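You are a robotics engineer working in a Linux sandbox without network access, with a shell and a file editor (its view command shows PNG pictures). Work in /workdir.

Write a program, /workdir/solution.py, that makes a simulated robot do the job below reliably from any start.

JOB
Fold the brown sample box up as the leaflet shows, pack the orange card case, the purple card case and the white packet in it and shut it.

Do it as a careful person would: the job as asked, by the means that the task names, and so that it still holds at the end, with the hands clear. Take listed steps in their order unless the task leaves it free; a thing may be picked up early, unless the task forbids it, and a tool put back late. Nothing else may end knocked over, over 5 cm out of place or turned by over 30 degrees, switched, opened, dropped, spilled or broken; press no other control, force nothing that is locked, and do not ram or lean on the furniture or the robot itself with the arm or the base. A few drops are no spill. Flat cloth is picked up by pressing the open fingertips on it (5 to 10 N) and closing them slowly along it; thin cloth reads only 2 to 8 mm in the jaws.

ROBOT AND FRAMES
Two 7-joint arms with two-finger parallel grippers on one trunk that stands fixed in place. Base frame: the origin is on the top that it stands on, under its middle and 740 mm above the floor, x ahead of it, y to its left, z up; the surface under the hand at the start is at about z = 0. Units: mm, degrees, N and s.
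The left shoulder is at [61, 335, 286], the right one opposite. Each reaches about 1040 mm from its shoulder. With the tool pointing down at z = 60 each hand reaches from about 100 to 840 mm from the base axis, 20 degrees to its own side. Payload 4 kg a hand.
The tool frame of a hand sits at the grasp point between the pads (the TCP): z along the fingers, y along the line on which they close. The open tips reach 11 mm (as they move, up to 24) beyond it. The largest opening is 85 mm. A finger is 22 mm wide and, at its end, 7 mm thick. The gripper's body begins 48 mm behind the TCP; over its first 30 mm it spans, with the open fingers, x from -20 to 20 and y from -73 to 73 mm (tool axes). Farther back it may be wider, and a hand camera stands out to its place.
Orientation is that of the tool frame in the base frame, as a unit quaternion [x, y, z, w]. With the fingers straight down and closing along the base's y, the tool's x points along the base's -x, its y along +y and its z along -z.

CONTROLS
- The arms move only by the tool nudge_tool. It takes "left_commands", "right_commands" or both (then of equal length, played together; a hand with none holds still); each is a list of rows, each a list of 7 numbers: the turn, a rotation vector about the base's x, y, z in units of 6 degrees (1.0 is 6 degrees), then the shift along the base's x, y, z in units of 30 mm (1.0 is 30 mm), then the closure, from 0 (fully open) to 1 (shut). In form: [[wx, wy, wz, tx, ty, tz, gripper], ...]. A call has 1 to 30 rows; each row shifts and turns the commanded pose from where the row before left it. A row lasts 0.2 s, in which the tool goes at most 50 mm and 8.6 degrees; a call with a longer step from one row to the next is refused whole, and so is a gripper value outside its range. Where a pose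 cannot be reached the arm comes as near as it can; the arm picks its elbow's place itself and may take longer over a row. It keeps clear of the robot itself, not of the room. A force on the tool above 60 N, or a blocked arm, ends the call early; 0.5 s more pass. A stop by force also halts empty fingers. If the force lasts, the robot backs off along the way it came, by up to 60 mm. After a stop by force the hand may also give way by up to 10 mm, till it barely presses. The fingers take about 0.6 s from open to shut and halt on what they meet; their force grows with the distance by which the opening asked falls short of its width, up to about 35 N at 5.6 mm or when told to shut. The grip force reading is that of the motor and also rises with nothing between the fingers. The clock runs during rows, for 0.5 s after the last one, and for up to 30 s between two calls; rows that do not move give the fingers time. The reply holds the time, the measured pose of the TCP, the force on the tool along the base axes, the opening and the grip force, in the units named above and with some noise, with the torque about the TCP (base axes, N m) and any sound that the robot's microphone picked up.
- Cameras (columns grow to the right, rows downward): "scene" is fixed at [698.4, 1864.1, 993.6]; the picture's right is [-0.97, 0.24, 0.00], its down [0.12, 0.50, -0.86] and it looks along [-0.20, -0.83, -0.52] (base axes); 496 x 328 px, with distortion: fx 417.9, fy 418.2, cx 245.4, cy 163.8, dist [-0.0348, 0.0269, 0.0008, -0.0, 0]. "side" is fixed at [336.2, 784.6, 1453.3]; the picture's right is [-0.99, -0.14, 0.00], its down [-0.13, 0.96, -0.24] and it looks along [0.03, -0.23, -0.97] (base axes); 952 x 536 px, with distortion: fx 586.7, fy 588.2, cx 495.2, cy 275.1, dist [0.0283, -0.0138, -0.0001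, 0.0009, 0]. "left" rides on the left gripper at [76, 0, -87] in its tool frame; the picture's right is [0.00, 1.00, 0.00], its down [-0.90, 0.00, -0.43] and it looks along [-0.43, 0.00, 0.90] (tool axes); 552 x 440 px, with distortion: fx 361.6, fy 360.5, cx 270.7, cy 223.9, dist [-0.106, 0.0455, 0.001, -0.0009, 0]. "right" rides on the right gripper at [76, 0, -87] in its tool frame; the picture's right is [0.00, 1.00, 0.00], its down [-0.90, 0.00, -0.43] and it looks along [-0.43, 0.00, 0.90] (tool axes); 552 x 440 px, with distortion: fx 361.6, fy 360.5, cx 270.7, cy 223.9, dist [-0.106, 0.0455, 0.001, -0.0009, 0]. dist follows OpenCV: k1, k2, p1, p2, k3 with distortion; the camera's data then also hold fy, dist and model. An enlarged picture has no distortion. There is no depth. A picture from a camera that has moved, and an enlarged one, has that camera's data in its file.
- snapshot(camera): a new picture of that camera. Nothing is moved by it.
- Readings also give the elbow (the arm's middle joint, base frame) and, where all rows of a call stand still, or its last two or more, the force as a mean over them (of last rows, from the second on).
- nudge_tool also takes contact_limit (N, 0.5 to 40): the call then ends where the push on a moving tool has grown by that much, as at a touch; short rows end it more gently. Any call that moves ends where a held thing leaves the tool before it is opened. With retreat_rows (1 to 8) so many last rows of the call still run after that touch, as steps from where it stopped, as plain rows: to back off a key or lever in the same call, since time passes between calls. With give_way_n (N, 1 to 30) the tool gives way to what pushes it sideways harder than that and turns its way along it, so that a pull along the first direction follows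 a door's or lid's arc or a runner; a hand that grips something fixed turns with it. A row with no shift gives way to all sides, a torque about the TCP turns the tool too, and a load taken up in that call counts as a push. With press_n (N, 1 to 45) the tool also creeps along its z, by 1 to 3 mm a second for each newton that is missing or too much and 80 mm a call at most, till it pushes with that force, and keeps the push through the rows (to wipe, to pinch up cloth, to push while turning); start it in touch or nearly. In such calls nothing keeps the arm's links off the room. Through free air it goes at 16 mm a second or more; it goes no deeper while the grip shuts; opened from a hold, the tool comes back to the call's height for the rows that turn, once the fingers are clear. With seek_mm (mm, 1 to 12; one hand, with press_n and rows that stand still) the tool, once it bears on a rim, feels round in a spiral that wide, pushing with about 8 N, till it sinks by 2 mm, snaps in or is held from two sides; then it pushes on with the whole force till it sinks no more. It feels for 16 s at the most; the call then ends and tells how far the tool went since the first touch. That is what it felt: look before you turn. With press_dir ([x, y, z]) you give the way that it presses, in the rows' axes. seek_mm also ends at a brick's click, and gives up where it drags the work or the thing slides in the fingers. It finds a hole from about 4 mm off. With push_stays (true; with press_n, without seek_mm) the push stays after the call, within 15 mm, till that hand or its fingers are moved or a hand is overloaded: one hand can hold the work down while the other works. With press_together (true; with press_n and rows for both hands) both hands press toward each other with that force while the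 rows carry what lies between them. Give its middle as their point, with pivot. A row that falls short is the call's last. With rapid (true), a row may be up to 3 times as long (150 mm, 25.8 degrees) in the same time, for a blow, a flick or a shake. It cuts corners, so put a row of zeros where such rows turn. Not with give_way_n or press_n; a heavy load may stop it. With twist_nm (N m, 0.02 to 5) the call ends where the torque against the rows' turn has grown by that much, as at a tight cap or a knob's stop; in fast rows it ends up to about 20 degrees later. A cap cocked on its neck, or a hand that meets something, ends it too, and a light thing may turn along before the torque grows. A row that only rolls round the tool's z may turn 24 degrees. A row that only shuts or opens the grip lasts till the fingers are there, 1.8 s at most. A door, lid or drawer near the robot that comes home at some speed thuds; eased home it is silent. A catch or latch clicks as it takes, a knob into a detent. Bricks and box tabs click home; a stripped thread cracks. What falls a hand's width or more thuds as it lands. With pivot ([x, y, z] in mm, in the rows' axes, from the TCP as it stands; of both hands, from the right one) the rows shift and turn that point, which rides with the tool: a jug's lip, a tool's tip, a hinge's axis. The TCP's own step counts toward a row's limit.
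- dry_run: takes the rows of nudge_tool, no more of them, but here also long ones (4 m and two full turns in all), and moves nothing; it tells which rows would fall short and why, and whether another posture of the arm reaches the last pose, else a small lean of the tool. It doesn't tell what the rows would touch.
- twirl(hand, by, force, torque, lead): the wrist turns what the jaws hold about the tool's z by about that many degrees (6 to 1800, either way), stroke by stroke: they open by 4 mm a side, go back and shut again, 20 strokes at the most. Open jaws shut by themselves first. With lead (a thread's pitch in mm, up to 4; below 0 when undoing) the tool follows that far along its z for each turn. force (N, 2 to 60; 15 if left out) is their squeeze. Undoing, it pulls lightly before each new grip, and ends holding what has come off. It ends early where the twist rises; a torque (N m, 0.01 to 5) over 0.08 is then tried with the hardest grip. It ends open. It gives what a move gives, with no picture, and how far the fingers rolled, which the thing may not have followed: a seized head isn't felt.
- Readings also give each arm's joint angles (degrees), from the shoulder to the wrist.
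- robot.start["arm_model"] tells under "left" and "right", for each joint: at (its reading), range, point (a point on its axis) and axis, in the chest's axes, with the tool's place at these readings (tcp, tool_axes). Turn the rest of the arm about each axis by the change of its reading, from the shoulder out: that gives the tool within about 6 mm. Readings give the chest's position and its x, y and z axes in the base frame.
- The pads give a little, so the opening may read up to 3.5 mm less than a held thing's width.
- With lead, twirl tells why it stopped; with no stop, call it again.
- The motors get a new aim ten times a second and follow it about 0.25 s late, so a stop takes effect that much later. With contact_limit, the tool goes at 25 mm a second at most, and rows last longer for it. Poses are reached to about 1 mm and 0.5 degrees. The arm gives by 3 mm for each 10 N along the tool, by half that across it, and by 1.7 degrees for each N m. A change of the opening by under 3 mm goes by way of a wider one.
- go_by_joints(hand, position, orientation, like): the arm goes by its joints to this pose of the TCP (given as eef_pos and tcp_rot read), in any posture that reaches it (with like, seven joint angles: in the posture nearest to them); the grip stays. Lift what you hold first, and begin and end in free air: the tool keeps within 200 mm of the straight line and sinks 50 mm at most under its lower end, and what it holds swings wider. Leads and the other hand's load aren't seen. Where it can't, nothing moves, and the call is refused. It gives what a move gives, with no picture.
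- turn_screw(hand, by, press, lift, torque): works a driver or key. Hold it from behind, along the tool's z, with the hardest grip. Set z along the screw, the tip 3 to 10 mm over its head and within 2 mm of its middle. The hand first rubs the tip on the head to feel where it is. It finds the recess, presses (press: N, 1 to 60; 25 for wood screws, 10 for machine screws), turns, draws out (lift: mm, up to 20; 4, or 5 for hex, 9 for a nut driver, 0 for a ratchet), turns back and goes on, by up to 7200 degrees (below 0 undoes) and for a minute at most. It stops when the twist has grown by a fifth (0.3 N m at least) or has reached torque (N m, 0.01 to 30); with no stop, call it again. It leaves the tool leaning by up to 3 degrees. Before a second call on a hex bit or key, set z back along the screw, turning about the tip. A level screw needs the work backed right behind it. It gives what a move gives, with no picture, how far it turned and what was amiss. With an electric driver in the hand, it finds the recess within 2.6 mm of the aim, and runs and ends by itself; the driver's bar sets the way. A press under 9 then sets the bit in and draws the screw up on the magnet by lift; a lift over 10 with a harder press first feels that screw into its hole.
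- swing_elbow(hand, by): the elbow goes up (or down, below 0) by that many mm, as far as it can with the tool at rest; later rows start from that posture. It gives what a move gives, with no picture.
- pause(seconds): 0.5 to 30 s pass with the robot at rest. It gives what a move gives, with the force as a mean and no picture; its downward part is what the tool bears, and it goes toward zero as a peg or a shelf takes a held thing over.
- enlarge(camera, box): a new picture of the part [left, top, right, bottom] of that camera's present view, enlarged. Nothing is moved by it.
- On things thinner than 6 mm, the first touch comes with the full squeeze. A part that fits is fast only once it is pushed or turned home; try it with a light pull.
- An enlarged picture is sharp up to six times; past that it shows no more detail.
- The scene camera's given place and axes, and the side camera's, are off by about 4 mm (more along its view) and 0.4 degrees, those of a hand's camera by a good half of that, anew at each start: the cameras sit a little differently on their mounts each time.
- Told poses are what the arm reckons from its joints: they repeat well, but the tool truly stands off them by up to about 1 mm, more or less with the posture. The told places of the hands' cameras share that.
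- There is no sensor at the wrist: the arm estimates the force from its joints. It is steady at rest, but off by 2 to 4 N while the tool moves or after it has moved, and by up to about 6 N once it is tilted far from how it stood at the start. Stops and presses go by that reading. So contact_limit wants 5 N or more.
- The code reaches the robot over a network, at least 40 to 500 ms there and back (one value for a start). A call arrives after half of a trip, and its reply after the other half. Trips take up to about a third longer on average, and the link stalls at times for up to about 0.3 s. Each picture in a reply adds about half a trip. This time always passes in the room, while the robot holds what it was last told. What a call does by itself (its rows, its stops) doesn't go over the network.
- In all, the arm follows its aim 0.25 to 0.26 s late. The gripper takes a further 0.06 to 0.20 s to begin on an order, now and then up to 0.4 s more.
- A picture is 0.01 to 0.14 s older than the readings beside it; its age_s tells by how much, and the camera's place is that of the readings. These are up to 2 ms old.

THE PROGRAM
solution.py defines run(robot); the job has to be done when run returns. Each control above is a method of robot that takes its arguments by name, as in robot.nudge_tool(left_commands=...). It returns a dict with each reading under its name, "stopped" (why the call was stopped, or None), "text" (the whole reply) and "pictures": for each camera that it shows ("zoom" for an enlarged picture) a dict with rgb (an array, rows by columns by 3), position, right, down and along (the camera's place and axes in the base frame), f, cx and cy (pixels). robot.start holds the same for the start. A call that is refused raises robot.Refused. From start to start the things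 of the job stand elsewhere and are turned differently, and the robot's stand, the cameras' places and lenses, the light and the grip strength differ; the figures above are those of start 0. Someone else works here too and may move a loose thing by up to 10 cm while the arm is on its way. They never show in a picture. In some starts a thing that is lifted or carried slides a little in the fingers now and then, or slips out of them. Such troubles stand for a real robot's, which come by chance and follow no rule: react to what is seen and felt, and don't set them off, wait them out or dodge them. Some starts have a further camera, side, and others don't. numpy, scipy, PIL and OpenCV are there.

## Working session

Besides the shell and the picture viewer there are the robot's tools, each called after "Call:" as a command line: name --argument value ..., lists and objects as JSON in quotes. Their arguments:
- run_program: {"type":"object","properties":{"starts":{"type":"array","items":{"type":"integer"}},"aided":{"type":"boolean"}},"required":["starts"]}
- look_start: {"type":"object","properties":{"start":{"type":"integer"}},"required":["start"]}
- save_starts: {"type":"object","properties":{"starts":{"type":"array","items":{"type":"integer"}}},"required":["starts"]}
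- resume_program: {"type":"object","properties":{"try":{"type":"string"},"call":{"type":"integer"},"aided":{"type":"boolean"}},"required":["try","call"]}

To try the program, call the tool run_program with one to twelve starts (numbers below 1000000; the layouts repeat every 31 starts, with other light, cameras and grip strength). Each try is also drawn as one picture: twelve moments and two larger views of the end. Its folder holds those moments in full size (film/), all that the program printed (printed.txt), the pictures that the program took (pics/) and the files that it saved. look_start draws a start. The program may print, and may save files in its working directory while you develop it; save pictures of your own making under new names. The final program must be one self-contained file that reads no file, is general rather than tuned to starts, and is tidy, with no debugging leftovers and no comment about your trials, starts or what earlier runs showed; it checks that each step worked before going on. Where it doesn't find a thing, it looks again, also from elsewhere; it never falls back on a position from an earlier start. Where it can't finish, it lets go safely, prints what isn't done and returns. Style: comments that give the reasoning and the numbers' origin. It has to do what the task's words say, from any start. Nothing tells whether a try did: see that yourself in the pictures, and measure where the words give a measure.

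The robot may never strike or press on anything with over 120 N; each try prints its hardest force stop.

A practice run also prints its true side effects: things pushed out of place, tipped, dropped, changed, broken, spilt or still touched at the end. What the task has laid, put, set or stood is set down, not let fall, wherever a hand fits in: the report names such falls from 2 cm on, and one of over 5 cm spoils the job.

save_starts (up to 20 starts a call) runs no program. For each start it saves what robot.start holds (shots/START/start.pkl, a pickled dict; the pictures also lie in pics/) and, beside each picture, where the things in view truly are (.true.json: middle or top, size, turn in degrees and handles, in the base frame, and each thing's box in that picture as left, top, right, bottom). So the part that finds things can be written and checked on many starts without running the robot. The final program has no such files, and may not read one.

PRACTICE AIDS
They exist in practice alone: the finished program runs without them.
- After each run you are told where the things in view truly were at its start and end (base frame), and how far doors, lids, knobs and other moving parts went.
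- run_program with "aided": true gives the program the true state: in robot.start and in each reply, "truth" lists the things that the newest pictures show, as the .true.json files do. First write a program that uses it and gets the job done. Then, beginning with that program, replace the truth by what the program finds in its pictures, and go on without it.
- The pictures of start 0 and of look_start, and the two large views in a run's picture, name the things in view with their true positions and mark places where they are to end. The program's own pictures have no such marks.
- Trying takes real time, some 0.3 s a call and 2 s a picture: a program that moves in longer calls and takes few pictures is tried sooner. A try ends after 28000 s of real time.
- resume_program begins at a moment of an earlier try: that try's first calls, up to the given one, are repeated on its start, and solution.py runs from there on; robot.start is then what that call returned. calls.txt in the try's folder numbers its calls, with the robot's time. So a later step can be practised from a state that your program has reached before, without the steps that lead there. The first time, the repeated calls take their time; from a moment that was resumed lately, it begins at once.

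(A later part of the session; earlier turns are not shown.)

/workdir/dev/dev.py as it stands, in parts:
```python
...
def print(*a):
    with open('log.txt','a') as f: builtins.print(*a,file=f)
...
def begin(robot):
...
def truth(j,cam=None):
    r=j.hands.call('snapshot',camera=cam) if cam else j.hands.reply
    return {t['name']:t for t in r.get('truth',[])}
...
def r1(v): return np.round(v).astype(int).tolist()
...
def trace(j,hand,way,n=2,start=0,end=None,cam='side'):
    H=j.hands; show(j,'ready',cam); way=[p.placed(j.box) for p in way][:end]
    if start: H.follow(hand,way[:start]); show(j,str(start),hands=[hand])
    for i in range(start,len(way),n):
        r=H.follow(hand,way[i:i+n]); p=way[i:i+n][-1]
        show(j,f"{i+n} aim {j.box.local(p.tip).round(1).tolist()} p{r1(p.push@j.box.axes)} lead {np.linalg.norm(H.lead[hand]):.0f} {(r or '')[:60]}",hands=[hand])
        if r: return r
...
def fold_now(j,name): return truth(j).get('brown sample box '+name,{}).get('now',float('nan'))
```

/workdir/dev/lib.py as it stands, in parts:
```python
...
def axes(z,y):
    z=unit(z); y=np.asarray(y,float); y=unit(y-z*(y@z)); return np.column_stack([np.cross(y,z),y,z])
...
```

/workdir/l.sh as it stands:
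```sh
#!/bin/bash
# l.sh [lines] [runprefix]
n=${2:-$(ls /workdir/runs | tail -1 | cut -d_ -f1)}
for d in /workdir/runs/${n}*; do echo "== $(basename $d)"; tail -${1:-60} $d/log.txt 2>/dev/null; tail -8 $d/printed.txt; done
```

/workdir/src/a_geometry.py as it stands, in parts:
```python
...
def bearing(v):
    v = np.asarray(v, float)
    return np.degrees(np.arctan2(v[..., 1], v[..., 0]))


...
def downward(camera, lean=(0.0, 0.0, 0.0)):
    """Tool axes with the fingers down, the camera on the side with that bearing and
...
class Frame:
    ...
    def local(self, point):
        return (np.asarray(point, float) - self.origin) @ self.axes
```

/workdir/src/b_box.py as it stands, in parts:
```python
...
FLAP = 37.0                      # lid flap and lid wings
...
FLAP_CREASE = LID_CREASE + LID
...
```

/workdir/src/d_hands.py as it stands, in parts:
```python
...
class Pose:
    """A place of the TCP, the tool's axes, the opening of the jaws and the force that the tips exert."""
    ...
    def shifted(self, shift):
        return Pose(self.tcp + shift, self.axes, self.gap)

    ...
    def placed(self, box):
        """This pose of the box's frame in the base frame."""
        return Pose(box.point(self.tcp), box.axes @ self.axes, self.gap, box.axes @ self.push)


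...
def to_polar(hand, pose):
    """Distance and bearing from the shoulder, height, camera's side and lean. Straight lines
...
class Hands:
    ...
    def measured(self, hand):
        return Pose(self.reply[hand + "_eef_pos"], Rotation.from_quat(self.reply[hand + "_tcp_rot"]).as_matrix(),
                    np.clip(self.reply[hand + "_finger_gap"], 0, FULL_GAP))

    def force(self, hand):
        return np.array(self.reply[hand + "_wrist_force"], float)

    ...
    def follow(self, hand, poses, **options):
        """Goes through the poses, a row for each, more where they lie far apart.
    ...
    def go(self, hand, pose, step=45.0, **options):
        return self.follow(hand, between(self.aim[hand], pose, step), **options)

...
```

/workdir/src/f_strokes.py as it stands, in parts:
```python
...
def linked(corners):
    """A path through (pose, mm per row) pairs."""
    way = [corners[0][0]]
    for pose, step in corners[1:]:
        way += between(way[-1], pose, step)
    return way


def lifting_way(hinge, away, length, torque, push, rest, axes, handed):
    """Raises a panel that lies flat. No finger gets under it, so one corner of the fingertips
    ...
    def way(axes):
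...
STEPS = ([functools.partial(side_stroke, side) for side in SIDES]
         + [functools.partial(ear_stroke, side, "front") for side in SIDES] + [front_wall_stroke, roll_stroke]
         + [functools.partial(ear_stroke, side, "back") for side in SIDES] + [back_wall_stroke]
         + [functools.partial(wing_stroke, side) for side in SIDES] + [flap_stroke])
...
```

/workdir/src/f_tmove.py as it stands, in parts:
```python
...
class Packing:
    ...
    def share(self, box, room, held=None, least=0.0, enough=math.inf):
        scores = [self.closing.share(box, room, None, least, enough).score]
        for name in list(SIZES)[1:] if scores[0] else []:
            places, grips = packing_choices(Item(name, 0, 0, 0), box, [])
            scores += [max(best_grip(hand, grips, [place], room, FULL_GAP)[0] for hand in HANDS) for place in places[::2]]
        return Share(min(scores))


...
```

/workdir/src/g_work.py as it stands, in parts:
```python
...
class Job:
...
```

```bash
cd /workdir && cat src/g_work.py; cat dev/dev.py dev/f2.py b.sh l2.sh
```

```text
# ---------------------------------------------------------------- doing the folds

TRIES = 4                        # at any one step


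def moved(before, after, lever=150.0):
    """How far a thing has moved, at a point that far from its middle."""
    return np.linalg.norm(after.origin - before.origin) + lever * math.radians(abs(wrap(after.yaw - before.yaw)))


class Job:
    def __init__(self, robot):
        self.hands = Hands(robot)
        self.room = Room()
        self.box = None
        self.items = {}
        self.itinerary, self.step = None, 0
        self.held = None         # (hand, pose of touch) while a hand pins the box

    def cloud(self):
        box = self.box.lid_down() if self.held and self.box.local(self.held[1].tip)[1] > HALF_Y else self.box
        return np.vstack([as_balls(box.cloud())] + [item.balls() for item in self.items.values()])

    def limber(self):
        """Shuts the jaws and rolls each wrist toward the middle of its range, on the spot."""
        for hand in HANDS:
            now = to_polar(hand, self.hands.aim[hand])
            rolled = np.array([*now[:3], np.clip(now[3], -60, 60), *now[4:]])
            self.hands.follow(hand, [Pose(*pose) for pose in zip(*from_polar(hand, np.linspace(now, rolled, 16)))])

    def travel(self, hand, goal, then=(), load=None):
        """Takes a hand to the goal, after the other one has made way if need be."""
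        stop = None
        for _ in range(TRIES):
            way = None if stop else self.hands.route(hand, goal, self.room, self.cloud(), then, load=load)
            if way is None:
                self.make_way(OTHER[hand], hand, goal, then)
                way = self.hands.route(hand, goal, self.room, self.cloud(), then, load=load)
            if way is None:
                raise Trouble(f"no clear way for the {hand} hand")
            stop = self.hands.traverse(hand, way, self.room)
            if not stop or load is not None and "left the tool" in stop:
                return
            self.hands.call("swing_elbow", hand=hand, by=250)
        raise Trouble(f"the {hand} hand was stopped on its way: {stop}")

    def make_way(self, hand, mover, goal, then):
        """Takes this hand to the nearest place from which the other one can get to its goal."""
        if self.held and self.held[0] == hand:
            self.let_go()
        now = to_polar(hand, self.hands.aim[hand])
        places = np.array([(radius, side, height, roll, 0, 0) for radius in (330, 430, 530) for side in range(-120, 121, 15)
                           for height in (150, 280) for roll in (-60, 0, 60)], float)
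        tcp, axes = from_polar(hand, places)
        balls, slack = arm_shape(hand, tcp, axes)
        wanted = np.vstack([self.hands.shape(mover), *shape_of(mover, [goal, *then])[0]])
        apart = gaps(balls, wanted)
        free = np.min([slack, self.room.gaps(balls), apart + 15, gaps(balls[:, :GRIPPER], self.cloud())], axis=0) > 25
        cost = np.array([polar_rows(now, place) for place in places]) - np.minimum(apart, 200) / 30 - np.minimum(apart, 65) / 4
        for i in sorted(np.flatnonzero(free), key=lambda i: cost[i])[:12]:
            if self.hands.route(mover, goal, self.room, self.cloud(), then, balls[i]):
                way = self.hands.route(hand, Pose(tcp[i], axes[i], self.hands.aim[hand].gap), self.room, self.cloud())
                if way and not self.hands.traverse(hand, way, self.room):
                    return
        raise Trouble(f"no place to take the {hand} hand out of the way")

    def above(self, touch):
        """Where a hand waits before it pins the box. A lid that stands off the table comes down on an arc."""
        if self.box.local(touch.tip)[1] > HALF_Y and self.box.folds["back wall"] > 6:
            return touch.shifted(self.box.axes @ (0, -12, HOVER + 10))
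        return touch.lifted_to(HOVER)

    def holds(self, hand, touch):
        """Whether this hand pins the box about there already."""
        return bool(self.held and self.held[0] == hand and np.linalg.norm(self.held[1].tcp - touch.tcp) < 8
                    and np.linalg.norm(turn_vector(self.held[1].axes @ touch.axes.T)) < 12)

    def pin(self, hand, touch, push):
        """Presses the box to the table with the shut fingers, and sets the force right by its reading."""
        hands = self.hands
        if self.holds(hand, touch):
            touch = self.held[1]
            stop = hands.go(hand, touch.pushing(push), 5)
        else:
            self.held = hand, touch
            stop = hands.follow(hand, linked([(hands.aim[hand], 0), (self.above(touch), 25), (touch.shifted(6 * Z), 25),
                                              (touch.pushing(push * Z / 2), 6), (touch.pushing(push), 6)])[1:])
        excess = hands.force(hand) + push
        if not stop and np.linalg.norm(excess) > 6:
            stop = hands.go(hand, touch.pushing(push + np.clip(0.8 * excess, -12, 12)), 5)
        if stop:
            self.let_go()

    def let_go(self):
        if self.held:
            hand, touch = self.held
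            self.held = None
            self.hands.follow(hand, linked([(self.hands.aim[hand], 0), (touch.shifted(4 * Z), 6), (self.above(touch), 25)])[1:])

    def prepare(self, stroke):
        """Gets both hands ready for a stroke: one pins the box, the other
        waits at the start of its path. The box is looked at just before it is pinned, since it may
        have been moved meanwhile, and again once it is fast."""
        for _ in range(2 * TRIES):
            self.settle(stroke)
            planned, plan = self.box, stroke.share(self.box, self.room, self.held)
            if plan.worker is None:
                raise Trouble(f"no room to fold the {stroke.name}")
            holder, touch = OTHER[plan.worker], plan.hold.placed(planned)
            keys = [pose.placed(planned) for pose in key_poses(plan.legs[0])]
            hands = shape_of(plan.worker, keys + [touch])[0][:, :GRIPPER]
            blocking = [item for item in self.loose() if gaps(hands, item.balls()).min() < 12 or in_the_way(item, [planned], 6)]
            if blocking:
                if not self.clear_away(blocking[0].name, [planned]):
                    raise Trouble(f"the {blocking[0].name} could not be set aside")
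                continue
            if not self.holds(holder, touch):
                self.let_go()
                self.travel(holder, self.above(touch), [touch])
            self.travel(plan.worker, keys[0])
            if not self.held:
                if np.linalg.norm(self.hands.aim[holder].tcp - self.above(touch).tcp) > 5:
                    self.travel(holder, self.above(touch), [touch])
                self.look()
                if moved(planned, self.box) > 15:
                    continue
                touch = plan.hold.placed(self.box)
            self.pin(holder, touch, self.box.axes @ stroke.push)
            self.look()
            if self.held and moved(planned, self.box) < 25:
                return plan
        raise Trouble(f"the box would not stay put for the {stroke.name}")

    def perform(self, stroke, higher=0.0):
        """Does a stroke; returns why it was cut short, or None."""
        plan = self.prepare(stroke)
        box = Frame(*self.box.origin[:2], self.box.yaw, higher)
        for hand, leg in zip(itertools.cycle((plan.worker, OTHER[plan.worker])), plan.legs):
            if hand != plan.worker:
                self.held = None
            stop = self.hands.follow(hand, [pose.placed(box) for pose in leg])
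            if stop:
                self.back_off(hand)
                return stop
        return None

    def back_off(self, hand):
        """After a stop: the hand goes up along its fingers, and the hold, which a stop ends, is given up."""
        pose = self.hands.aim[hand]
        free = pose.shifted(-15 * pose.axes[:, 2]).opened(pose.gap)
        self.hands.follow(hand, linked([(pose, 0), (free, 5), (free.shifted(25 * Z).lifted_to(HOVER + 25), 15)])[1:])
        if self.held:
            self.hands.resume(self.held[0])
            self.let_go()

    def fold_up(self):
        """The leaflet's steps up to the open box. The side with more room goes first."""
        side, _ = first_move(self.box, self.room, [step(self.box.folds) for step in STEPS[:2]])
        steps = [STEPS[side], STEPS[1 - side], *STEPS[2:]]
        self.itinerary = Itinerary(self.room, steps)
        for self.step in range(self.step, len(steps)):
            # The card is 3 mm thick and the hand's height is known to 1 mm, so further tries vary it.
            for higher in (0.0, -1.0, 1.0, 0.0, 3.0):
                stroke = steps[self.step](self.box.folds)
                self.perform(stroke, higher)
                self.look(stroke.leaves)
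                if stroke.done(self.box.folds, self.hands.clicks):
                    break
            else:
                raise Trouble(f"the {stroke.name} would not fold")
        self.step = len(steps)

    def loose(self):
        """The items that are not in the box."""
        return [item for item in self.items.values() if not packed(item, self.box)]

    def carry(self, name, hand, grip, target):
        """One try at taking an item to `target`, which is fixed to the box if it lies in it."""
        self.let_go()
        hands, item, box = self.hands, self.items[name], self.box
        boxed = target.origin[2] > 0
        opening = min(FULL_GAP, grip.gap + 24)
        self.travel(hand, grip.placed(item).opened(opening).lifted_to(HOVER), [grip.placed(item), grip.placed(target)])
        self.look()
        if moved(item, self.items[name], 50) > 20:
            return
        item = self.items[name]
        take = grip.placed(item)
        wide, shut = take.opened(opening), take.opened(0)
        stop = hands.follow(hand, linked([(hands.aim[hand], 0), (wide.lifted_to(35), 25), (wide, 9), (wide, 9)])[1:])
        stop = stop or hands.follow(hand, [shut] * 4)
        if not stop and abs(hands.measured(hand).gap - grip.gap) < 6:
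            del self.items[name]
            # It is carried low, so that it would not fall far; walls are crossed with 12 mm to spare.
            hands.go(hand, shut.shifted((WALL + 15 if packed(item, box) or item.origin[2] > 0 else 20) * Z), 10)
            above = grip.placed(target).opened(0).shifted((WALL + 12 if boxed else 20) * Z)
            if self.gripping(hand, grip):
                self.travel(hand, above, [grip.placed(target)], as_balls((item.balls()[:, :3] - take.tcp) @ take.axes, 10))
            if self.gripping(hand, grip):
                self.look()
                if boxed:
                    target = Item(name, *self.box.point(box.local(target.origin))[:2], target.yaw + self.box.yaw - box.yaw, CARD)
                give = grip.placed(target).opened(0)
                hands.follow(hand, linked([(hands.aim[hand], 0), (give.lifted_to(hands.aim[hand].tip[2]), 20),
                                           (give.shifted(8 * Z), 12), (give, 3)])[1:])
            below = hands.measured(hand)
            self.items[name] = Item(name, *below.tcp[:2], bearing((below.axes @ grip.axes.T)[:, 0]), target.origin[2])
        free = hands.aim[hand].opened(min(FULL_GAP, grip.gap + (9 if boxed else 16)))
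        hands.follow(hand, [free] * 3)
        hands.go(hand, free.lifted_to(HOVER + 20), 20)
        self.look()

    def gripping(self, hand, grip):
        return abs(self.hands.measured(hand).gap - grip.gap) < 8

    def clear_away(self, name, boxes, later=(), givers=()):
        """Sets an item down clear of the box in all these places. Returns whether it could."""
        for _ in range(2 * TRIES):
            others = [other for other in self.items.values() if other.name != name]
            plans = [(parking_place(self.items[name], hand, self.room, boxes, later, others, givers), hand) for hand in HANDS]
            (_, parked, grip), hand = max(plans, key=lambda plan: plan[0][0])
            if parked is None:
                break
            self.carry(name, hand, grip, parked)
            if np.linalg.norm(self.items[name].origin - parked.origin) < 25:
                return True
        return False

    def pack(self):
        self.let_go()
        for _ in range(4 * TRIES):
            if not self.loose():
                return
            self.settle(self.itinerary.agenda[-1][0])
            item = min(self.loose(), key=lambda item: list(SIZES).index(item.name))
            places, grips = packing_choices(item, self.box, [other for other in self.items.values() if other is not item])
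            plans = [(*best_grip(hand, grips, [item, place], self.room, FULL_GAP), hand, place) for hand in HANDS for place in places]
            score, grip, hand, place = max(plans, key=lambda plan: plan[0])
            if score > 3:
                self.carry(item.name, hand, grip, place)
            # Where no hand reaches both the item and the box, it is passed on by way of the table.
            elif not self.clear_away(item.name, [self.box], givers=HANDS):
                break
        raise Trouble(f"the {self.loose()[0].name} could not be packed")

    def shut(self):
        for _ in range(TRIES):
            self.perform(closing_duet(self.box.folds))
            self.look(SHUT)
            if all(abs(self.box.folds[name] - angle) < 12 for name, angle in SHUT.items()):
                return
        raise Trouble("the lid would not stay shut")

    def settle(self, stroke):
        """Slides the box to a better place, if the stroke lacks room here. Items make way for it,
        if possible for all its later moves too; where one cannot, the box goes elsewhere."""
        fixed = []
        for _ in range(2 * TRIES):
            if not wall_grips(self.box):
                slides = [slide for slide in first_move(self.box, self.room, [stroke], fixed)[1:] if slide]
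            elif stroke.share(self.box, self.room, least=ENOUGH, enough=ENOUGH).score > ENOUGH and well_placed(self.box, self.room, -10):
                return
            else:
                slides = self.itinerary.slides(self.box, self.step, fixed)
            if not slides or moved(self.box, slides[0].target) < 3:
                return
            blocking = [item for item in self.loose() if slides[0].sweeps(item)]
            if blocking and not self.clear_away(blocking[0].name, slides[0].places, sum((slide.places for slide in slides[1:]), [])):
                fixed.append(blocking[0])
            if not blocking:
                self.slide(slides[0])

    def slide(self, slide):
        planned, target, hand, grip = self.box, slide.target, slide.hand, slide.grip
        self.let_go()
        pinching = bool(wall_grips(planned))

        def ready(box):
            """The jaws open round the side, which may lean outward; or the fingertips just over the floor."""
            pose = grip.placed(box)
            return pose.opened(56).shifted(8 * np.sign(grip.tcp[0]) * box.axes[:, 0]) if pinching else pose.shifted(5 * Z)

        self.travel(hand, ready(planned).lifted_to(HOVER), [grip.placed(place) for place in slide.places])
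        self.look()
        if moved(planned, self.box) > 20 or any(in_the_way(item, slide.places, 0) for item in self.loose()):
            return
        count = math.ceil(max(np.linalg.norm(target.origin - planned.origin) / 14, abs(wrap(target.yaw - planned.yaw)) / 3))
        start, inside = self.box, [item for item in self.items.values() if packed(item, self.box)]
        way = [grip.placed(place) for place in sliding(start, target if pinching else target.at(*target.origin[:2], start.yaw), slide.bow, count)]
        if not pinching:
            way = [b.pushing(12 * (0.42 * unit(b.tcp - a.tcp) - Z)) for a, b in zip(way[:1] + way, way)]
        hands = self.hands
        stop = hands.follow(hand, linked([(hands.aim[hand], 0), (ready(start), 20), (way[0], 2)])[1:] + [way[0]] * 2)
        stop = stop or hands.follow(hand, way + way[-1:])
        turned = hands.aim[hand].axes @ grip.axes.T
        self.box = start.at(*(hands.aim[hand].tcp - turned @ grip.tcp)[:2], bearing(turned[:, 0]))
        for item in inside:
            self.items[item.name] = Item(item.name, *self.box.point(start.local(item.origin))[:2], item.yaw + self.box.yaw - start.yaw, CARD)
        hands.go(hand, ready(self.box), 2)
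        hands.go(hand, ready(self.box).lifted_to(HOVER), 20)
        self.look()

    def withdraw(self):
        """Lets go of everything and lifts the hands clear."""
        self.let_go()
        for hand in HANDS:
            way = self.hands.route(hand, self.hands.aim[hand].lifted_to(HOVER + 60), self.room, self.cloud())
            if way:
                self.hands.traverse(hand, way, self.room)

# ---- development only
import builtins, os, pickle, time
def print(*a):
    with open('log.txt','a') as f: builtins.print(*a,file=f)
SH={'left side':'LS','right side':'RS','left front ear':'LFE','right front ear':'RFE','left back ear':'LBE','right back ear':'RBE','front wall':'FW','wall top':'WT','inner wall':'IW','back wall':'BW','lid':'LID','left lid wing':'LW','right lid wing':'RW','lid flap':'FL'}
LAST={}; NCALL=[0]; JOB=[None]
_call=Hands.call
def call(self,name,**k):
    if name not in('snapshot','enlarge'): save_state()
    NCALL[0]+=1
    r=_call(self,name,**k)
    for l in r['text'].splitlines():
        if name!='swing_elbow' and any(w in l for w in('sound','heard','click','thud','short','stopped','leant','out of reach')): print('   TEXT',NCALL[0],l[:200])
    return r
Hands.call=call
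def plain(o):
    if isinstance(o,(Pose,Frame,Room)) or type(o).__name__ in('Item','Share'): return {'__c':type(o).__name__,**{k:plain(v) for k,v in o.__dict__.items()}}
    if isinstance(o,dict): return {k:plain(v) for k,v in o.items()}
    if isinstance(o,(list,tuple)): return type(o)(plain(v) for v in o)
    return o
def save_state():
    j=JOB[0]
    if j is None: return
    os.makedirs('state',exist_ok=True)
    d={k:plain(v) for k,v in j.__dict__.items() if k not in('hands','eyes','itinerary')}
    pickle.dump((NCALL[0],plain(j.hands.aim),{**d,"__lead":j.hands.lead,"__clicks":j.hands.clicks}),open('state/%d.pkl'%NCALL[0],'wb'))
def begin(robot):
    j=Job(robot); JOB[0]=j
    if RESUME:
        def back(o):
            if isinstance(o,dict) and '__c' in o:
                x=object.__new__(globals()[o['__c']]); x.__dict__.update({k:back(v) for k,v in o.items() if k!='__c'}); return x
            if isinstance(o,dict): return {k:back(v) for k,v in o.items()}
            if isinstance(o,(list,tuple)): return type(o)(back(v) for v in o)
            return o
        key=min(RESUME,key=lambda k:sum(np.linalg.norm(pickle.loads(RESUME[k])[1][h]['tcp']-j.hands.aim[h].tcp) for h in HANDS)); j.key=key; print('resume',key)
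        NCALL[0],aim,d=pickle.loads(RESUME[key]); d.pop('key',0); j.hands.aim=back(aim); j.hands.lead=d.pop("__lead",j.hands.lead); j.hands.clicks=d.pop("__clicks",0); j.__dict__.update(back(d))
    return j
def truth(j,cam=None):
    r=j.hands.call('snapshot',camera=cam) if cam else j.hands.reply
    return {t['name']:t for t in r.get('truth',[])}
def true_box(j,cam=None,old=None,T=None):
    T=T or truth(j,cam); b=T.get('brown sample box')
    if not b: return old
    folds=dict(old.folds) if old else {}
    folds.update({k:T['brown sample box '+k]['now'] for k in SH if 'brown sample box '+k in T})
    B=Box(*b['centre'][:2],b['yaw'],folds); A=[[0,0]];P=[b['centre'][:2]]
    PIV={'left side':(-121.5,0),'right side':(121.5,0),'front wall':(0,-71.5),'back wall':(0,71.5)}
    for k,q in PIV.items():
        if 'brown sample box '+k in T: A.append(q); P.append(T['brown sample box '+k]['pivot'][:2])
    if len(A)>2 and b['tilt']<3:
        A=np.array(A,float);P=np.array(P,float);a=A-A.mean(0);p=P-P.mean(0)
        yaw=math.degrees(math.atan2((a[:,0]*p[:,1]-a[:,1]*p[:,0]).sum(),(a*p).sum()))
        yaw=b['yaw']+np.clip(wrap(yaw-b['yaw']),-.5,.5)
        B=Box(*(P.mean(0)-turn(yaw*Z)[:2,:2]@A.mean(0)),yaw,folds)
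    B.tilt=b['tilt']
    if b['tilt']>=3 and 'brown sample box back wall' in T:
        p=T['brown sample box back wall']['pivot']; B=Box(*(np.array(p[:2])-turn(b['yaw']*Z)[:2,:2]@(0,71.5)),b['yaw'],folds); B.tilt=b['tilt']
    return B
def show(j,tag,cam=None,hands=HANDS):
    B=true_box(j,cam); H=j.hands
    o=f"[{NCALL[0]}] {tag}"+(f" t={H.reply['clock']:.0f}" if cam else '')
    if B:
        o+=(f" box {B.origin[:2].round(1).tolist()} y{B.yaw:.1f}" if cam else f" d{j.box.local(B.origin)[:2].round(1).tolist()} {wrap(B.yaw-j.box.yaw):.1f}")+(f" TILT{B.tilt}" if B.tilt else '')+' '+' '.join(f'{SH[k]}={v:.0f}' for k,v in B.folds.items() if (abs(v)>=1.5 if cam else abs(v-LAST.get(k,0))>=.7))
        LAST.update(B.folds)
    F=j.box
    for h in hands:
        m=H.measured(h)
        o+=f" | {h[0]} {F.local(m.tip).round(1).tolist()} f{(H.force(h)@F.axes).round().astype(int).tolist()}"+(f" g{m.gap:.1f}" if m.gap>.5 else '')
    print(o); save_state()
def true_items(j,T=None):
    for k,t in (T or truth(j)).items():
        if k in SIZES and (T is None or k in j.items): j.items[k]=Item(k,*t['centre'][:2],t['yaw'],3.*(t['foot_top_z'][0]>2))
def true_start(j):
    H=j.hands; balls=np.vstack([H.shape(h) for h in HANDS]+[MAST_BALLS])
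    V=[View(H.robot.start['pictures'][c],balls) for c in('scene','side') if c in H.robot.start['pictures']]
    T=find_table(V); F,q=find_leaflet(V,T); wall=max(T[:2],key=lambda e:e[:3]@F.axes[:,1])
    j.room=Room(T,[-wall[None]+(0,0,0,10),leaflet_solid(F)])
    j.box=true_box(j); true_items(j)
def brief(B): return f"box {B.origin[:2].round(1).tolist()} y{B.yaw:.1f}"+(f" TILT{B.tilt}" if getattr(B,'tilt',0) else '')+' '+' '.join(f'{SH[k]}={v:.0f}' for k,v in B.folds.items() if k in SH and abs(v-LAST.get(k,0))>=1.5)
def true_look(j,expected=()):
    H=j.hands; pics={}; T={}; prior=plain(dict(box=j.box,items=j.items,held=j.held,expected=dict(expected)))
    balls=np.vstack([H.shape(h) for h in HANDS]+[MAST_BALLS])
    for c in('scene','side'):
        if c in H.robot.start['pictures']:
            v=View(H.robot.start['pictures'][c],[]); px=v.pixels(j.box.cloud()); m=60*v.focus[0]/np.linalg.norm(v.position-j.box.origin)
            r=H.call('enlarge',camera=c,box=[int(x) for x in(*np.maximum(px.min(0)-m,0),*np.minimum(px.max(0)+m,v.size))])
            pics[c]=r['pictures']['zoom']; T.update({t['name']:t for t in r.get('truth',[])})
    for c in HANDS:
        r=H.call('snapshot',camera=c); pics[c]=r['pictures'][c]; T.update({t['name']:t for t in r.get('truth',[])})
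    B=true_box(j,None,j.box.folded(dict(expected)),T)
    was=dict(j.items); true_items(j,T)
    for k in was:
        if moved(was[k],j.items[k],0)>3: print(f'   {k} was {was[k].origin.round().tolist()} now {j.items[k].origin.round().tolist()} y{j.items[k].yaw:.0f} tilt {T[k]["tilt"]} z {T[k]["foot_top_z"]}')
    print(f"[{NCALL[0]}] look t={H.reply['clock']:.0f} d{j.box.local(B.origin)[:2].round(1).tolist()} {wrap(B.yaw-j.box.yaw):.1f} "+brief(B)+(' held f'+str((H.force(j.held[0])@B.axes).round().astype(int).tolist()) if j.held else '')); LAST.update(B.folds)
    j.box=B
    os.makedirs('looks',exist_ok=True)
    pickle.dump(dict(pics={c:{**p,'rgb':cv2.imencode('.png',np.asarray(p['rgb'])[...,:3])[1]} for c,p in pics.items()},balls=balls,prior=prior,truth=T,box=plain(B),items=plain(j.items),
        hands={h:plain(H.measured(h)) for h in HANDS},room=plain(j.room)),open('looks/%04d.pkl'%NCALL[0],'wb'))
def talk(cls,name,fmt,after=None):
    f=getattr(cls,name)
    def g(j,*a,**k):
        t=time.process_time()
        if fmt: print(f'[{NCALL[0]}] '+fmt(j,*a,**k))
        r=f(j,*a,**k)
        if after: print(f'[{NCALL[0]}] '+after(j,r,*a,**k)+f' cpu {time.process_time()-t:.0f}')
        return r
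    setattr(cls,name,g)
def r1(v): return np.round(v).astype(int).tolist()
talk(Job,'prepare',lambda j,u:f'== {u.name}',lambda j,p,u:f'   plan {p.score:.0f} worker {p.worker} cam {bearing(p.legs[0][0].axes[:,0]):.0f} hold {r1(p.hold.tip)} z{np.round(p.hold.axes[:,2],2).tolist()}')
talk(Job,'back_off',lambda j,h:f'   BACK OFF {h} {j.hands.reply["stopped"]} at {r1(j.box.local(j.hands.measured(h).tip))} f{r1(j.hands.force(h)@j.box.axes)}')
talk(Job,'slide',lambda j,s:f'-- slide to {r1(s.target.origin[:2])} y{s.target.yaw:.0f} by {s.hand} at {r1(s.grip.tip)}')
talk(Job,'carry',lambda j,n,h,g,t:f'-- carry {n} by {h} from {r1(j.items[n].origin)} to {r1(t.origin)} y{t.yaw:.0f} z{np.round(g.axes[:,2],2).tolist()}')
talk(Job,'make_way',lambda j,h,*a:f'   make way {h}')
def trace(j,hand,way,n=2,start=0,end=None,cam='side'):
    H=j.hands; show(j,'ready',cam); way=[p.placed(j.box) for p in way][:end]
    if start: H.follow(hand,way[:start]); show(j,str(start),hands=[hand])
    for i in range(start,len(way),n):
        r=H.follow(hand,way[i:i+n]); p=way[i:i+n][-1]
        show(j,f"{i+n} aim {j.box.local(p.tip).round(1).tolist()} p{r1(p.push@j.box.axes)} lead {np.linalg.norm(H.lead[hand]):.0f} {(r or '')[:60]}",hands=[hand])
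        if r: return r
def watchdog(limit):
    import threading,sys,traceback
    me=threading.get_ident()
    def bark():
        print('WATCHDOG',''.join(traceback.format_stack(sys._current_frames()[me])[-4:])); os._exit(3)
    t=threading.Timer(limit,bark); t.daemon=True; t.start()
def run(robot):
    import traceback
    watchdog(globals().get('LIMIT',900))
    try: main(robot)
    except Exception: print(traceback.format_exc()[-900:])
def quick_look(j,expected=()):
    H=j.hands; T=truth(j)
    if not all('brown sample box '+k in T for k in expected) or 'brown sample box' not in T or any(k not in T for k in j.items):
        for c in('side','scene'):
            T={**T,**truth(j,c)}
            if 'brown sample box' in T and all('brown sample box '+k in T for k in expected): break
    B=true_box(j,None,j.box.folded(dict(expected)),T); true_items(j,T)
    if expected or moved(B,j.box)>3: print(f"[{NCALL[0]}] look t={H.reply['clock']:.0f} d{j.box.local(B.origin)[:2].round(1).tolist()} {wrap(B.yaw-j.box.yaw):.1f} "+brief(B)); LAST.update(B.folds)
    j.box=B
def fold_now(j,name): return truth(j).get('brown sample box '+name,{}).get('now',float('nan'))
LIMIT=1800
Job.look=quick_look
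def main(robot):
    j=begin(robot); true_start(j); j.limber(); t0=time.time()
    try:
        j.fold_up(); j.pack(); j.shut(); print('DONE')
    finally:
        print('cpu',time.process_time(),'wall',time.time()-t0); j.withdraw()
#!/bin/bash
# build solution.py from src/, dev/dev.py and one experiment: b.sh exp.py [runprefix call]...
cd /workdir
echo 'def run(robot): pass' > solution.py
python3 - "$@" <<'P'
import sys,glob
st={}
import os
for r,c in zip(sys.argv[2::2],sys.argv[3::2]):
    d=glob.glob(f'runs/{r}*')[0]; n=min(k for k in (int(f[:-4]) for f in os.listdir(d+'/state')) if k>=int(c)); st[(r,int(c))]=open(d+f'/state/{n}.pkl','rb').read()
    if n!=int(c): print('state',n,'for',c)
src=''.join(open(f).read() for f in sorted(glob.glob('src/*.py')))
open('solution.py','w').write(f'RESUME={st!r}\n'+src+open('dev/dev.py').read()+open(sys.argv[1]).read())
P
python3 -m py_compile solution.py
#!/bin/bash
# compact logs: l2.sh [runprefix] [lines]
n=${1:-$(ls /workdir/runs | tail -1 | cut -d_ -f1)}
for d in /workdir/runs/${n}*; do echo "== $(basename $d)"; grep -v -E "make way|== |^ +[~^]+$" $d/log.txt | sed -E 's/ box \[[^]]*\] y[-0-9.]+//; s/ z\[[^]]*\]//; s/ d\[-?0\.[0-9], -?0\.[0-9]\] -?0\.[0-9]//; s/ cpu [0-2]$//; s/ card case//; s/ +/ /g; s/worker //' | tail -${2:-200} | tr '\n' ';' | cut -c1-6000; echo; tail -8 $d/printed.txt; done
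```

```bash
cd /workdir && cat dev/g6.py dev/g7.py; ls runs | grep 070; grep -n -A12 "== lid flap" runs/070*_0/log.txt | head -40; grep -n -A8 "== lid flap" runs/070*_3/log.txt | head -40
```

```text
Job.look=quick_look
def main(robot):
    j=begin(robot); H=j.hands; truth(j,'side'); name='right side'
    k=STEPS[1](j.box.folds); p=k.share(j.box,j.room,j.held); w=p.worker; loc=p.legs[0]; way=[q.placed(j.box) for q in loc]
    print(w,H.reply[w+'_joint angles'],r1(way[5].tip))
    def back(): H.follow(w,linked([(H.aim[w],0),(way[21].shifted(j.box.axes@(14,0,0)),8),(way[0],25)])[1:])
    for n in (22,):
        H.follow(w,way[:n]); show(j,f'whole {n}',hands=[w]); back()
    trace(j,w,loc,1,5,22,cam=None); back()
    for n in (9,11,13,15,17):
        H.follow(w,way[:n]); show(j,f'whole {n}',hands=[w]); back()
Job.look=quick_look
def main(robot):
    j=begin(robot); H=j.hands
    k=STEPS[5](j.box.folds); way=k.ways[0]; print(H.reply['left_joint angles'])
    trace(j,'left',way,3,34,cam='scene')
070_start0
070_start12
070_start26
070_start3
070_start6
070_start7grep: runs/070*_0/log.txt: No such file or directory
grep: runs/070*_3/log.txt: No such file or directory
```

```bash
cd /workdir && grep -A14 "== lid flap" runs/070_start0/log.txt | head -30 | cut -c1-220; echo; grep -A8 "== lid flap" runs/070_start3/log.txt | head -30| cut -c1-220; echo;  grep -A8 "== lid flap" runs/070_start26/log.txt | head -12| cut -c1-220; sed -n 160,175p runs/070_start0/calls.txt | cut -c1-200
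```

```text
[162] == lid flap
[166]    plan 13 worker right cam -175 hold [15, 150, 5] z[0.17, 0.17, -0.97] cpu 0
[168] look t=458 d[0.3, 1.0] 0.0 box [337.1, 402.4] y-163.0 TILT9 
[168] == lid flap
[170]    plan 15 worker right cam -175 hold [15, 150, 5] z[0.17, 0.17, -0.97] cpu 0
[172] look t=469 d[0.0, 0.0] 0.0 box [337.1, 402.4] y-163.0 TILT9 
[172] == lid flap
[174]    plan 15 worker right cam -175 hold [15, 150, 5] z[0.17, 0.17, -0.97] cpu 0
[176] look t=481 d[0.0, 0.0] 0.0 box [337.1, 402.4] y-163.0 TILT9 
[176] == lid flap
[178]    plan 15 worker right cam -175 hold [15, 150, 5] z[0.17, 0.17, -0.97] cpu 0
[180] look t=492 d[0.0, 0.0] 0.0 box [337.1, 402.4] y-163.0 TILT9 
[180] == lid flap
[182]    plan 15 worker right cam -175 hold [15, 150, 5] z[0.17, 0.17, -0.97] cpu 0
[184] look t=504 d[0.0, 0.0] 0.0 box [337.1, 402.4] y-163.0 TILT9 
cpu 27.85952828 wall 588.3665697574615
Traceback (most recent call last):
  File "solution.py", line 1882, in run
    try: main(robot)
         ~~~~^^^^^^^
  File "solution.py", line 1899, in main
    j.fold_up(); j.pack(); j.shut(); print('DONE')
    ~~~~~~~~~^^
  File "solution.py", line 1451, in fold_up
    raise Trouble(f"the {stroke.name} would not fold")
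<run_path>.Trouble: the lid flap would not fold


[114] == lid flap
[114] -- carry purple card case by right from [458, -284, 0] to [495, -375, 0] y-96 z[0.0, -0.26, -0.97]
[123] -- slide to [394, -143] y87 by left at [-122, 0, 16]
[129]    make way left
[135]    plan 16 worker left cam 175 hold [0, 132, 6] z[0.33, 0.33, -0.88] cpu 0
[137] look t=404 d[0.0, 0.0] 0.0 box [394.3, -144.0] y86.0 TILT8 
[137] == lid flap
[139]    plan 22 worker left cam 175 hold [0, 132, 6] z[0.33, 0.33, -0.88] cpu 0
[141] look t=415 d[0.0, 0.0] 0.0 box [394.3, -144.0] y86.0 TILT8 
[141] == lid flap
[143]    plan 22 worker left cam 175 hold [0, 132, 6] z[0.33, 0.33, -0.88] cpu 0
[145] look t=427 d[0.0, 0.0] 0.0 box [394.3, -144.0] y86.0 TILT8 FL=53
[146] -- carry orange card case by right from [600, -269, 0] to [388, -207, 3] y86 z[0.0, 0.26, -0.97]
[154] -- carry purple card case by right from [496, -374, 0] to [396, -80, 3] y266 z[0.0, -0.26, -0.97]
[162] -- carry white packet by right from [272, -491, 0] to [388, -143, 3] y266 z[0.26, -0.0, -0.97]
[172] == lid
[176]    plan 31 worker left cam 137 hold [0, -69, 55] z[0.0, 0.67, -0.74] cpu 0
[186] look t=523 d[-0.2, 2.2] -0.2 box [392.1, -143.4] y86.3 WT=89 BW=84 LID=72 FL=26 LBE=89 RBE=89

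[119] == lid flap
[120]    make way right
[124]    plan 8 worker right cam 175 hold [-15, 132, 3] z[0.0, 0.0, -1.0] cpu 0
[126] look t=364 d[0.0, 0.0] 0.0 box [421.8, -27.5] y-179.0 TILT10 FL=51
[127] -- carry orange card case by right from [705, -236, 0] to [485, -28, 3] y-179 z[0.0, 0.0, -1.0]
[127]    make way left
[137] -- carry purple card case by right from [355, -445, 0] to [358, -30, 3] y1 z[0.0, -0.26, -0.97]
[137]    make way left
[147] -- carry white packet by right from [635, -375, 0] to [421, -33, 3] y-179 z[0.0, 0.0, -1.0]
160 426.6 s nudge_tool
161 433.4 s nudge_tool
162 438.8 s nudge_tool
163 441.1 s nudge_tool
164 442.1 s nudge_tool
165 445.1 s nudge_tool
166 447.9 s nudge_tool
167 454.6 s nudge_tool
168 457.6 s nudge_tool
169 458.7 s nudge_tool
170 459.5 s nudge_tool
171 466.1 s nudge_tool
172 469.1 s nudge_tool
173 470.3 s nudge_tool
174 471.1 s nudge_tool
175 477.7 s nudge_tool
```

```bash
cd /workdir && cat > dev/g8.py <<'E'
Job.look=quick_look
def main(robot):
    j=begin(robot); H=j.hands; truth(j,'side')
    k=STEPS[11](j.box.folds); p=k.share(j.box,j.room,j.held); w=p.worker; loc=p.legs[0]
    print(w,H.reply[w+'_joint angles'],len(loc),bearing(loc[0].axes[:,0]))
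    trace(j,w,loc,1,4,24,cam='side')
E
./b.sh dev/g8.py 070_start0 166 070_start3 135
```

```text
(no output)
```

Call:
resume_program --try "070_start0" --call 166 --aided true

```text
start 0: the program ran to its end; ended at 466 s after 23 calls; force stops 0; side effects: samples lid is still touched; picture: runs/071_start0/film.png
truly, at the start (base frame, mm): brown sample box middle [246.0, 448.0, 2.0], turned -115.0 degrees; orange card case middle [462.0, 703.0, 9.0], turned 139.0 degrees; brown sample box inside top [247.0, 447.0, 3.0], turned -115.0 degrees; purple card case middle [647.0, 402.0, 9.0], turned -30.0 degrees; white packet middle [598.0, 247.0, 10.0], turned -86.0 degrees; leaflet middle [349.0, -71.0, 133.0], turned -148.0 degrees; brown sample box left lid wing middle [471.0, 492.0, 2.0], turned to 0.0 degrees (shut 90.0, open 0.0); brown sample box lid middle [412.0, 371.0, 2.0], turned to -0.0 degrees (shut 90.0, open 0.0); brown sample box left back ear middle [391.0, 540.0, 2.0], turned to 0.0 degrees (shut 90.0, open 0.0); brown sample box back wall middle [331.0, 409.0, 2.0], turned to -0.0 degrees (shut 90.0, open 0.0); brown sample box lid flap middle [489.0, 336.0, 2.0], turned to 0.0 degrees (shut 90.0, open 0.0); brown sample box left side middle [306.0, 579.0, 2.0], turned to 0.0 degrees (shut 90.0, open 0.0); brown sample box right lid wing middle [358.0, 248.0, 2.0], turned to 0.0 degrees (shut 90.0, open 0.0); brown sample box right back ear middle [270.0, 278.0, 2.0], turned to 0.0 degrees (shut 90.0, open 0.0); brown sample box left front ear middle [218.0, 619.0, 2.0], turned to -0.0 degrees (shut 90.0, open 0.0); brown sample box front wall middle [160.0, 488.0, 2.0], turned to -0.0 degrees (shut 90.0, open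 0.0)
truly, at the end (base frame, mm): brown sample box middle [338.0, 402.0, 12.0], turned -163.0 degrees; orange card case middle [565.0, 814.0, 9.0], turned 140.0 degrees; brown sample box inside top [338.0, 400.0, 14.0], turned -163.0 degrees; purple card case middle [670.0, 360.0, 9.0], turned -34.0 degrees; white packet middle [670.0, 220.0, 10.0], turned -87.0 degrees; brown sample box lid flap middle [415.0, 146.0, 2.0], turned to 0.0 degrees (shut 90.0, open 0.0); brown sample box lid middle [390.0, 227.0, 1.0], turned to 0.2 degrees (shut 90.0, open 0.0); brown sample box back wall middle [365.0, 313.0, 1.0], turned to 8.5 degrees (shut 90.0, open 0.0); brown sample box right back ear middle [267.0, 304.0, 24.0], turned to 83.8 degrees (shut 90.0, open 0.0); brown sample box right lid wing middle [279.0, 191.0, 18.0], turned to 88.1 degrees (shut 90.0, open 0.0); brown sample box left back ear middle [451.0, 359.0, 24.0], turned to 83.0 degrees (shut 90.0, open 0.0); brown sample box left lid wing middle [504.0, 259.0, 18.0], turned to 87.8 degrees (shut 90.0, open 0.0); brown sample box right side middle [222.0, 364.0, 35.0], turned to 89.6 degrees (shut 90.0, open 0.0); brown sample box left side middle [455.0, 434.0, 35.0], turned to 89.6 degrees (shut 90.0, open 0.0); brown sample box wall top middle [320.0, 460.0, 67.0], turned to 87.1 degrees (shut 90.0, open 0.0); brown sample box front wall middle [318.0, 467.0, 46.0], turned to 89.3 degrees (shut 90.0, open 0.0)
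truly, parts that move: brown sample box left lid wing turns from 90 (shut) to 0 (open) degrees: 0 at the start, 0 to 87.8 on the way, 87.8 at the end; brown sample box lid turns from 90 (shut) to 0 (open) degrees: -0 at the start, -0 to 1.3 on the way, 0.2 at the end; brown sample box left back ear turns from 90 (shut) to 0 (open) degrees: 0 at the start, -35.5 to 137.8 on the way, 83 at the end; brown sample box back wall turns from 90 (shut) to 0 (open) degrees: -0 at the start, -0.7 to 8.7 on the way, 8.5 at the end; brown sample box lid flap turns from 90 (shut) to 0 (open) degrees: 0 at the start, 0 to 3.1 on the way, 0 at the end; brown sample box left side turns from 90 (shut) to 0 (open) degrees: 0 at the start, 0 to 149.7 on the way, 89.6 at the end; brown sample box right lid wing turns from 90 (shut) to 0 (open) degrees: 0 at the start, 0 to 88.2 on the way, 88.1 at the end; brown sample box right back ear turns from 90 (shut) to 0 (open) degrees: 0 at the start, -62.6 to 148.5 on the way, 83.8 at the end
```

```bash
cd /workdir && ./l.sh 40
```

```text
== 071_start0
resume ('070_start0', 166)
right [55.9, 47.2, 10.2, 74.7, -9.0, 58.8, -22.3] 42 -175.3069174449744
[168] ready t=448 box [337.1, 403.4] y-163.0 TILT9 IW=92 BW=8 LS=90 LBE=83 LW=88 RS=90 RBE=84 RW=88 | l [16.1, 149.7, 2.7] f[0, -9, 32] | r [-0.2, 299.9, 74.4] f[-1, 3, -1]
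[169] 4 d[0.3, 1.0] 0.0 TILT9  | r [0.7, 300.9, 8.0] f[1, 1, 1]
[170] 5 aim [0.0, 300.7, 4.0] p[0, 0, -2] lead 2  d[0.3, 1.0] 0.0 TILT9  | r [0.8, 301.3, 3.5] f[0, 0, 0]
[171] 6 aim [0.0, 300.7, 0.0] p[0, 0, -3] lead 2  d[0.3, 1.0] 0.0 TILT9  | r [0.6, 301.4, 0.6] f[1, 1, 2]
[172] 7 aim [-0.0, 298.3, 0.0] p[0, -1, -3] lead 2  d[0.3, 1.0] 0.0 TILT9  | r [0.4, 300.0, 0.4] f[0, 3, 3]
[173] 8 aim [0.0, 296.0, 0.0] p[0, -1, -3] lead 2  d[0.3, 1.0] 0.0 TILT9  | r [0.6, 296.3, 0.5] f[1, 3, 4]
[174] 9 aim [0.0, 293.7, 0.0] p[0, -2, -3] lead 2  d[0.3, 1.0] 0.0 TILT9  | r [0.5, 294.2, 0.6] f[2, 3, 6]
[175] 10 aim [0.0, 293.7, 0.0] p[0, -7, -3] lead 6  d[0.3, 1.0] 0.0 TILT9  | r [0.3, 293.0, 0.5] f[1, 7, 3]
[176] 11 aim [0.0, 293.7, 0.0] p[0, -12, -3] lead 10  d[0.3, 1.0] 0.0 TILT9 WT=87 | r [0.5, 292.3, 0.5] f[2, 11, 4]
[177] 12 aim [0.0, 293.7, 0.0] p[0, -17, -3] lead 15  d[0.3, 1.0] 0.0 TILT9  | r [0.4, 291.8, 0.4] f[-1, 15, 3]
[178] 13 aim [0.0, 293.7, 0.0] p[0, -17, 0] lead 15  d[0.3, 1.0] 0.0 TILT9  | r [0.4, 291.7, 0.5] f[0, 15, 1]
[179] 14 aim [0.0, 293.7, 1.2] p[0, -17, 1] lead 16  d[0.3, 1.0] 0.0 TILT9 WT=0 FL=3 | r [0.2, 291.4, 2.3] f[-1, 15, -1]
[180] 15 aim [0.0, 293.6, 2.3] p[0, -17, 2] lead 16  d[0.3, 1.0] 0.0 TILT9 WT=87 FL=0 | r [0.7, 278.4, 7.2] f[1, 0, -2]
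[181] 16 aim [0.0, 293.5, 3.4] p[0, -18, 2] lead 17  d[0.3, 1.0] 0.0 TILT9  | r [0.5, 276.8, 10.0] f[0, 0, 1]
[182] 17 aim [0.0, 293.3, 4.6] p[0, -18, 3] lead 18  d[0.3, 1.0] 0.0 TILT9  | r [0.7, 275.9, 11.6] f[1, 1, -1]
[183] 18 aim [0.0, 293.3, 4.6] p[0, -18, 3] lead 18  d[0.3, 1.0] 0.0 TILT9  | r [0.4, 276.4, 11.5] f[1, 1, 0]
[184] 19 aim [0.0, 292.7, 4.5] p[0, -18, 3] lead 18  d[0.3, 1.0] 0.0 TILT9  | r [-0.1, 275.4, 11.8] f[-1, 0, 0]
[185] 20 aim [0.0, 292.7, 4.5] p[0, -18, 3] lead 18  d[0.3, 1.0] 0.0 TILT9  | r [0.6, 275.4, 10.9] f[0, 1, 0]
[186] 21 aim [0.0, 293.3, 4.6] p[0, -18, 3] lead 18  d[0.3, 1.0] 0.0 TILT9  | r [0.6, 276.7, 11.8] f[2, 0, 0]
[187] 22 aim [-0.0, 292.5, 8.4] p[0, -19, 3] lead 19  d[0.3, 1.0] 0.0 TILT9  | r [0.6, 274.8, 15.6] f[2, 1, 1]
[188] 23 aim [0.0, 291.3, 12.1] p[0, -17, 2] lead 17  d[0.3, 1.0] 0.0 TILT9  | r [0.6, 274.7, 18.0] f[2, 2, 0]
[189] 24 aim [-0.0, 289.6, 15.4] p[0, -15, 1] lead 14  d[0.3, 1.0] 0.0 TILT9  | r [0.4, 276.9, 20.2] f[2, 0, 2]
```

```bash
cd /workdir && cat > dev/g8.py <<'E'
Job.look=quick_look
def main(robot):
    j=begin(robot); H=j.hands; truth(j,'side'); j.look()
    k=STEPS[11](j.box.folds); p=k.share(j.box,j.room,j.held); w=p.worker; cam0=bearing(p.legs[0][0].axes[:,0])
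    for cam in (180,90 if abs(to_polar(w,Pose(H.aim[w].tcp,j.box.axes@downward(90)))[3])<abs(to_polar(w,Pose(H.aim[w].tcp,j.box.axes@downward(-90)))[3]) else -90):
      for push in (9,11,13,17):
        o=f'cam {cam} push {push}:'
        for handed in (1,-1):
            loc=lifting_way(np.array([0,FLAP_CREASE,0]),Y,FLAP,330,push,0,downward(cam),handed)
            n=len(loc)-14; way=[q.placed(j.box) for q in loc[:n]]
            H.go(w,way[0].shifted(-50*Z)); r=H.follow(w,way[2:])
            o+=f' h{handed} FL={fold_now(j,"lid flap"):.1f} tip {r1(j.box.local(H.measured(w).tip))} f{r1(H.force(w)@j.box.axes)} {r or ""}'
            H.follow(w,linked([(H.aim[w],0),(way[-1].shifted(j.box.axes@(0,8,0)),8),(way[0].shifted(-50*Z),25)])[1:])
        print(o, fold_now(j,"lid flap"))
E
./b.sh dev/g8.py 070_start0 166 070_start3 135
```

```text
(no output)
```

Call:
resume_program --try "070_start0" --call 166 --aided true

```text
start 0: the program ran to its end; ended at 563 s after 49 calls; force stops 0; side effects: samples lid is still touched; picture: runs/072_start0/film.png
truly, at the start (base frame, mm): brown sample box middle [246.0, 448.0, 2.0], turned -115.0 degrees; orange card case middle [462.0, 703.0, 9.0], turned 139.0 degrees; brown sample box inside top [247.0, 447.0, 3.0], turned -115.0 degrees; purple card case middle [647.0, 402.0, 9.0], turned -30.0 degrees; white packet middle [598.0, 247.0, 10.0], turned -86.0 degrees; leaflet middle [349.0, -71.0, 133.0], turned -148.0 degrees; brown sample box left lid wing middle [471.0, 492.0, 2.0], turned to 0.0 degrees (shut 90.0, open 0.0); brown sample box lid middle [412.0, 371.0, 2.0], turned to -0.0 degrees (shut 90.0, open 0.0); brown sample box left back ear middle [391.0, 540.0, 2.0], turned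 to 0.0 degrees (shut 90.0, open 0.0); brown sample box back wall middle [331.0, 409.0, 2.0], turned to -0.0 degrees (shut 90.0, open 0.0); brown sample box lid flap middle [489.0, 336.0, 2.0], turned to 0.0 degrees (shut 90.0, open 0.0); brown sample box left side middle [306.0, 579.0, 2.0], turned to 0.0 degrees (shut 90.0, open 0.0); brown sample box right lid wing middle [358.0, 248.0, 2.0], turned to 0.0 degrees (shut 90.0, open 0.0); brown sample box right back ear middle [270.0, 278.0, 2.0], turned to 0.0 degrees (shut 90.0, open 0.0); brown sample box left front ear middle [218.0, 619.0, 2.0], turned to -0.0 degrees (shut 90.0, open 0.0); brown sample box front wall middle [160.0, 488.0, 2.0], turned to -0.0 degrees (shut 90.0, open 0.0)
truly, at the end (base frame, mm): brown sample box middle [337.0, 405.0, 12.0], turned -163.0 degrees; orange card case middle [565.0, 814.0, 9.0], turned 140.0 degrees; brown sample box inside top [337.0, 403.0, 14.0], turned -163.0 degrees; purple card case middle [670.0, 360.0, 9.0], turned -34.0 degrees; white packet middle [670.0, 220.0, 10.0], turned -87.0 degrees; brown sample box lid middle [391.0, 231.0, 1.0], turned to 0.1 degrees (shut 90.0, open 0.0); brown sample box lid flap middle [416.0, 150.0, 2.0], turned to 0.7 degrees (shut 90.0, open 0.0); brown sample box back wall middle [364.0, 316.0, 1.0], turned to 8.5 degrees (shut 90.0, open 0.0); brown sample box right lid wing middle [279.0, 193.0, 18.0], turned to 88.0 degrees (shut 90.0, open 0.0); brown sample box right back ear middle [266.0, 306.0, 24.0], turned to 83.7 degrees (shut 90.0, open 0.0); brown sample box left back ear middle [451.0, 363.0, 24.0], turned to 83.0 degrees (shut 90.0, open 0.0); brown sample box left lid wing middle [504.0, 263.0, 18.0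], turned to 87.7 degrees (shut 90.0, open 0.0); brown sample box right side middle [221.0, 366.0, 35.0], turned to 89.5 degrees (shut 90.0, open 0.0); brown sample box left side middle [454.0, 438.0, 35.0], turned to 89.5 degrees (shut 90.0, open 0.0); leaflet middle [349.0, -71.0, 133.0], turned -148.0 degrees; brown sample box inner wall middle [319.0, 463.0, 45.0], turned to 92.1 degrees (shut 90.0, open 0.0)
truly, parts that move: brown sample box left lid wing turns from 90 (shut) to 0 (open) degrees: 0 at the start, 0 to 87.8 on the way, 87.7 at the end; brown sample box lid turns from 90 (shut) to 0 (open) degrees: -0 at the start, -0 to 0.2 on the way, 0.1 at the end; brown sample box left back ear turns from 90 (shut) to 0 (open) degrees: 0 at the start, 0 to 83 on the way, 83 at the end; brown sample box back wall turns from 90 (shut) to 0 (open) degrees: -0 at the start, -0 to 8.5 on the way, 8.5 at the end; brown sample box lid flap turns from 90 (shut) to 0 (open) degrees: 0 at the start, 0 to 11.1 on the way, 0.7 at the end; brown sample box left side turns from 90 (shut) to 0 (open) degrees: 0 at the start, 0 to 89.7 on the way, 89.5 at the end; brown sample box right lid wing turns from 90 (shut) to 0 (open) degrees: 0 at the start, 0 to 88.1 on the way, 88 at the end; brown sample box right back ear turns from 90 (shut) to 0 (open) degrees: 0 at the start, 0 to 83.8 on the way, 83.7 at the end
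```

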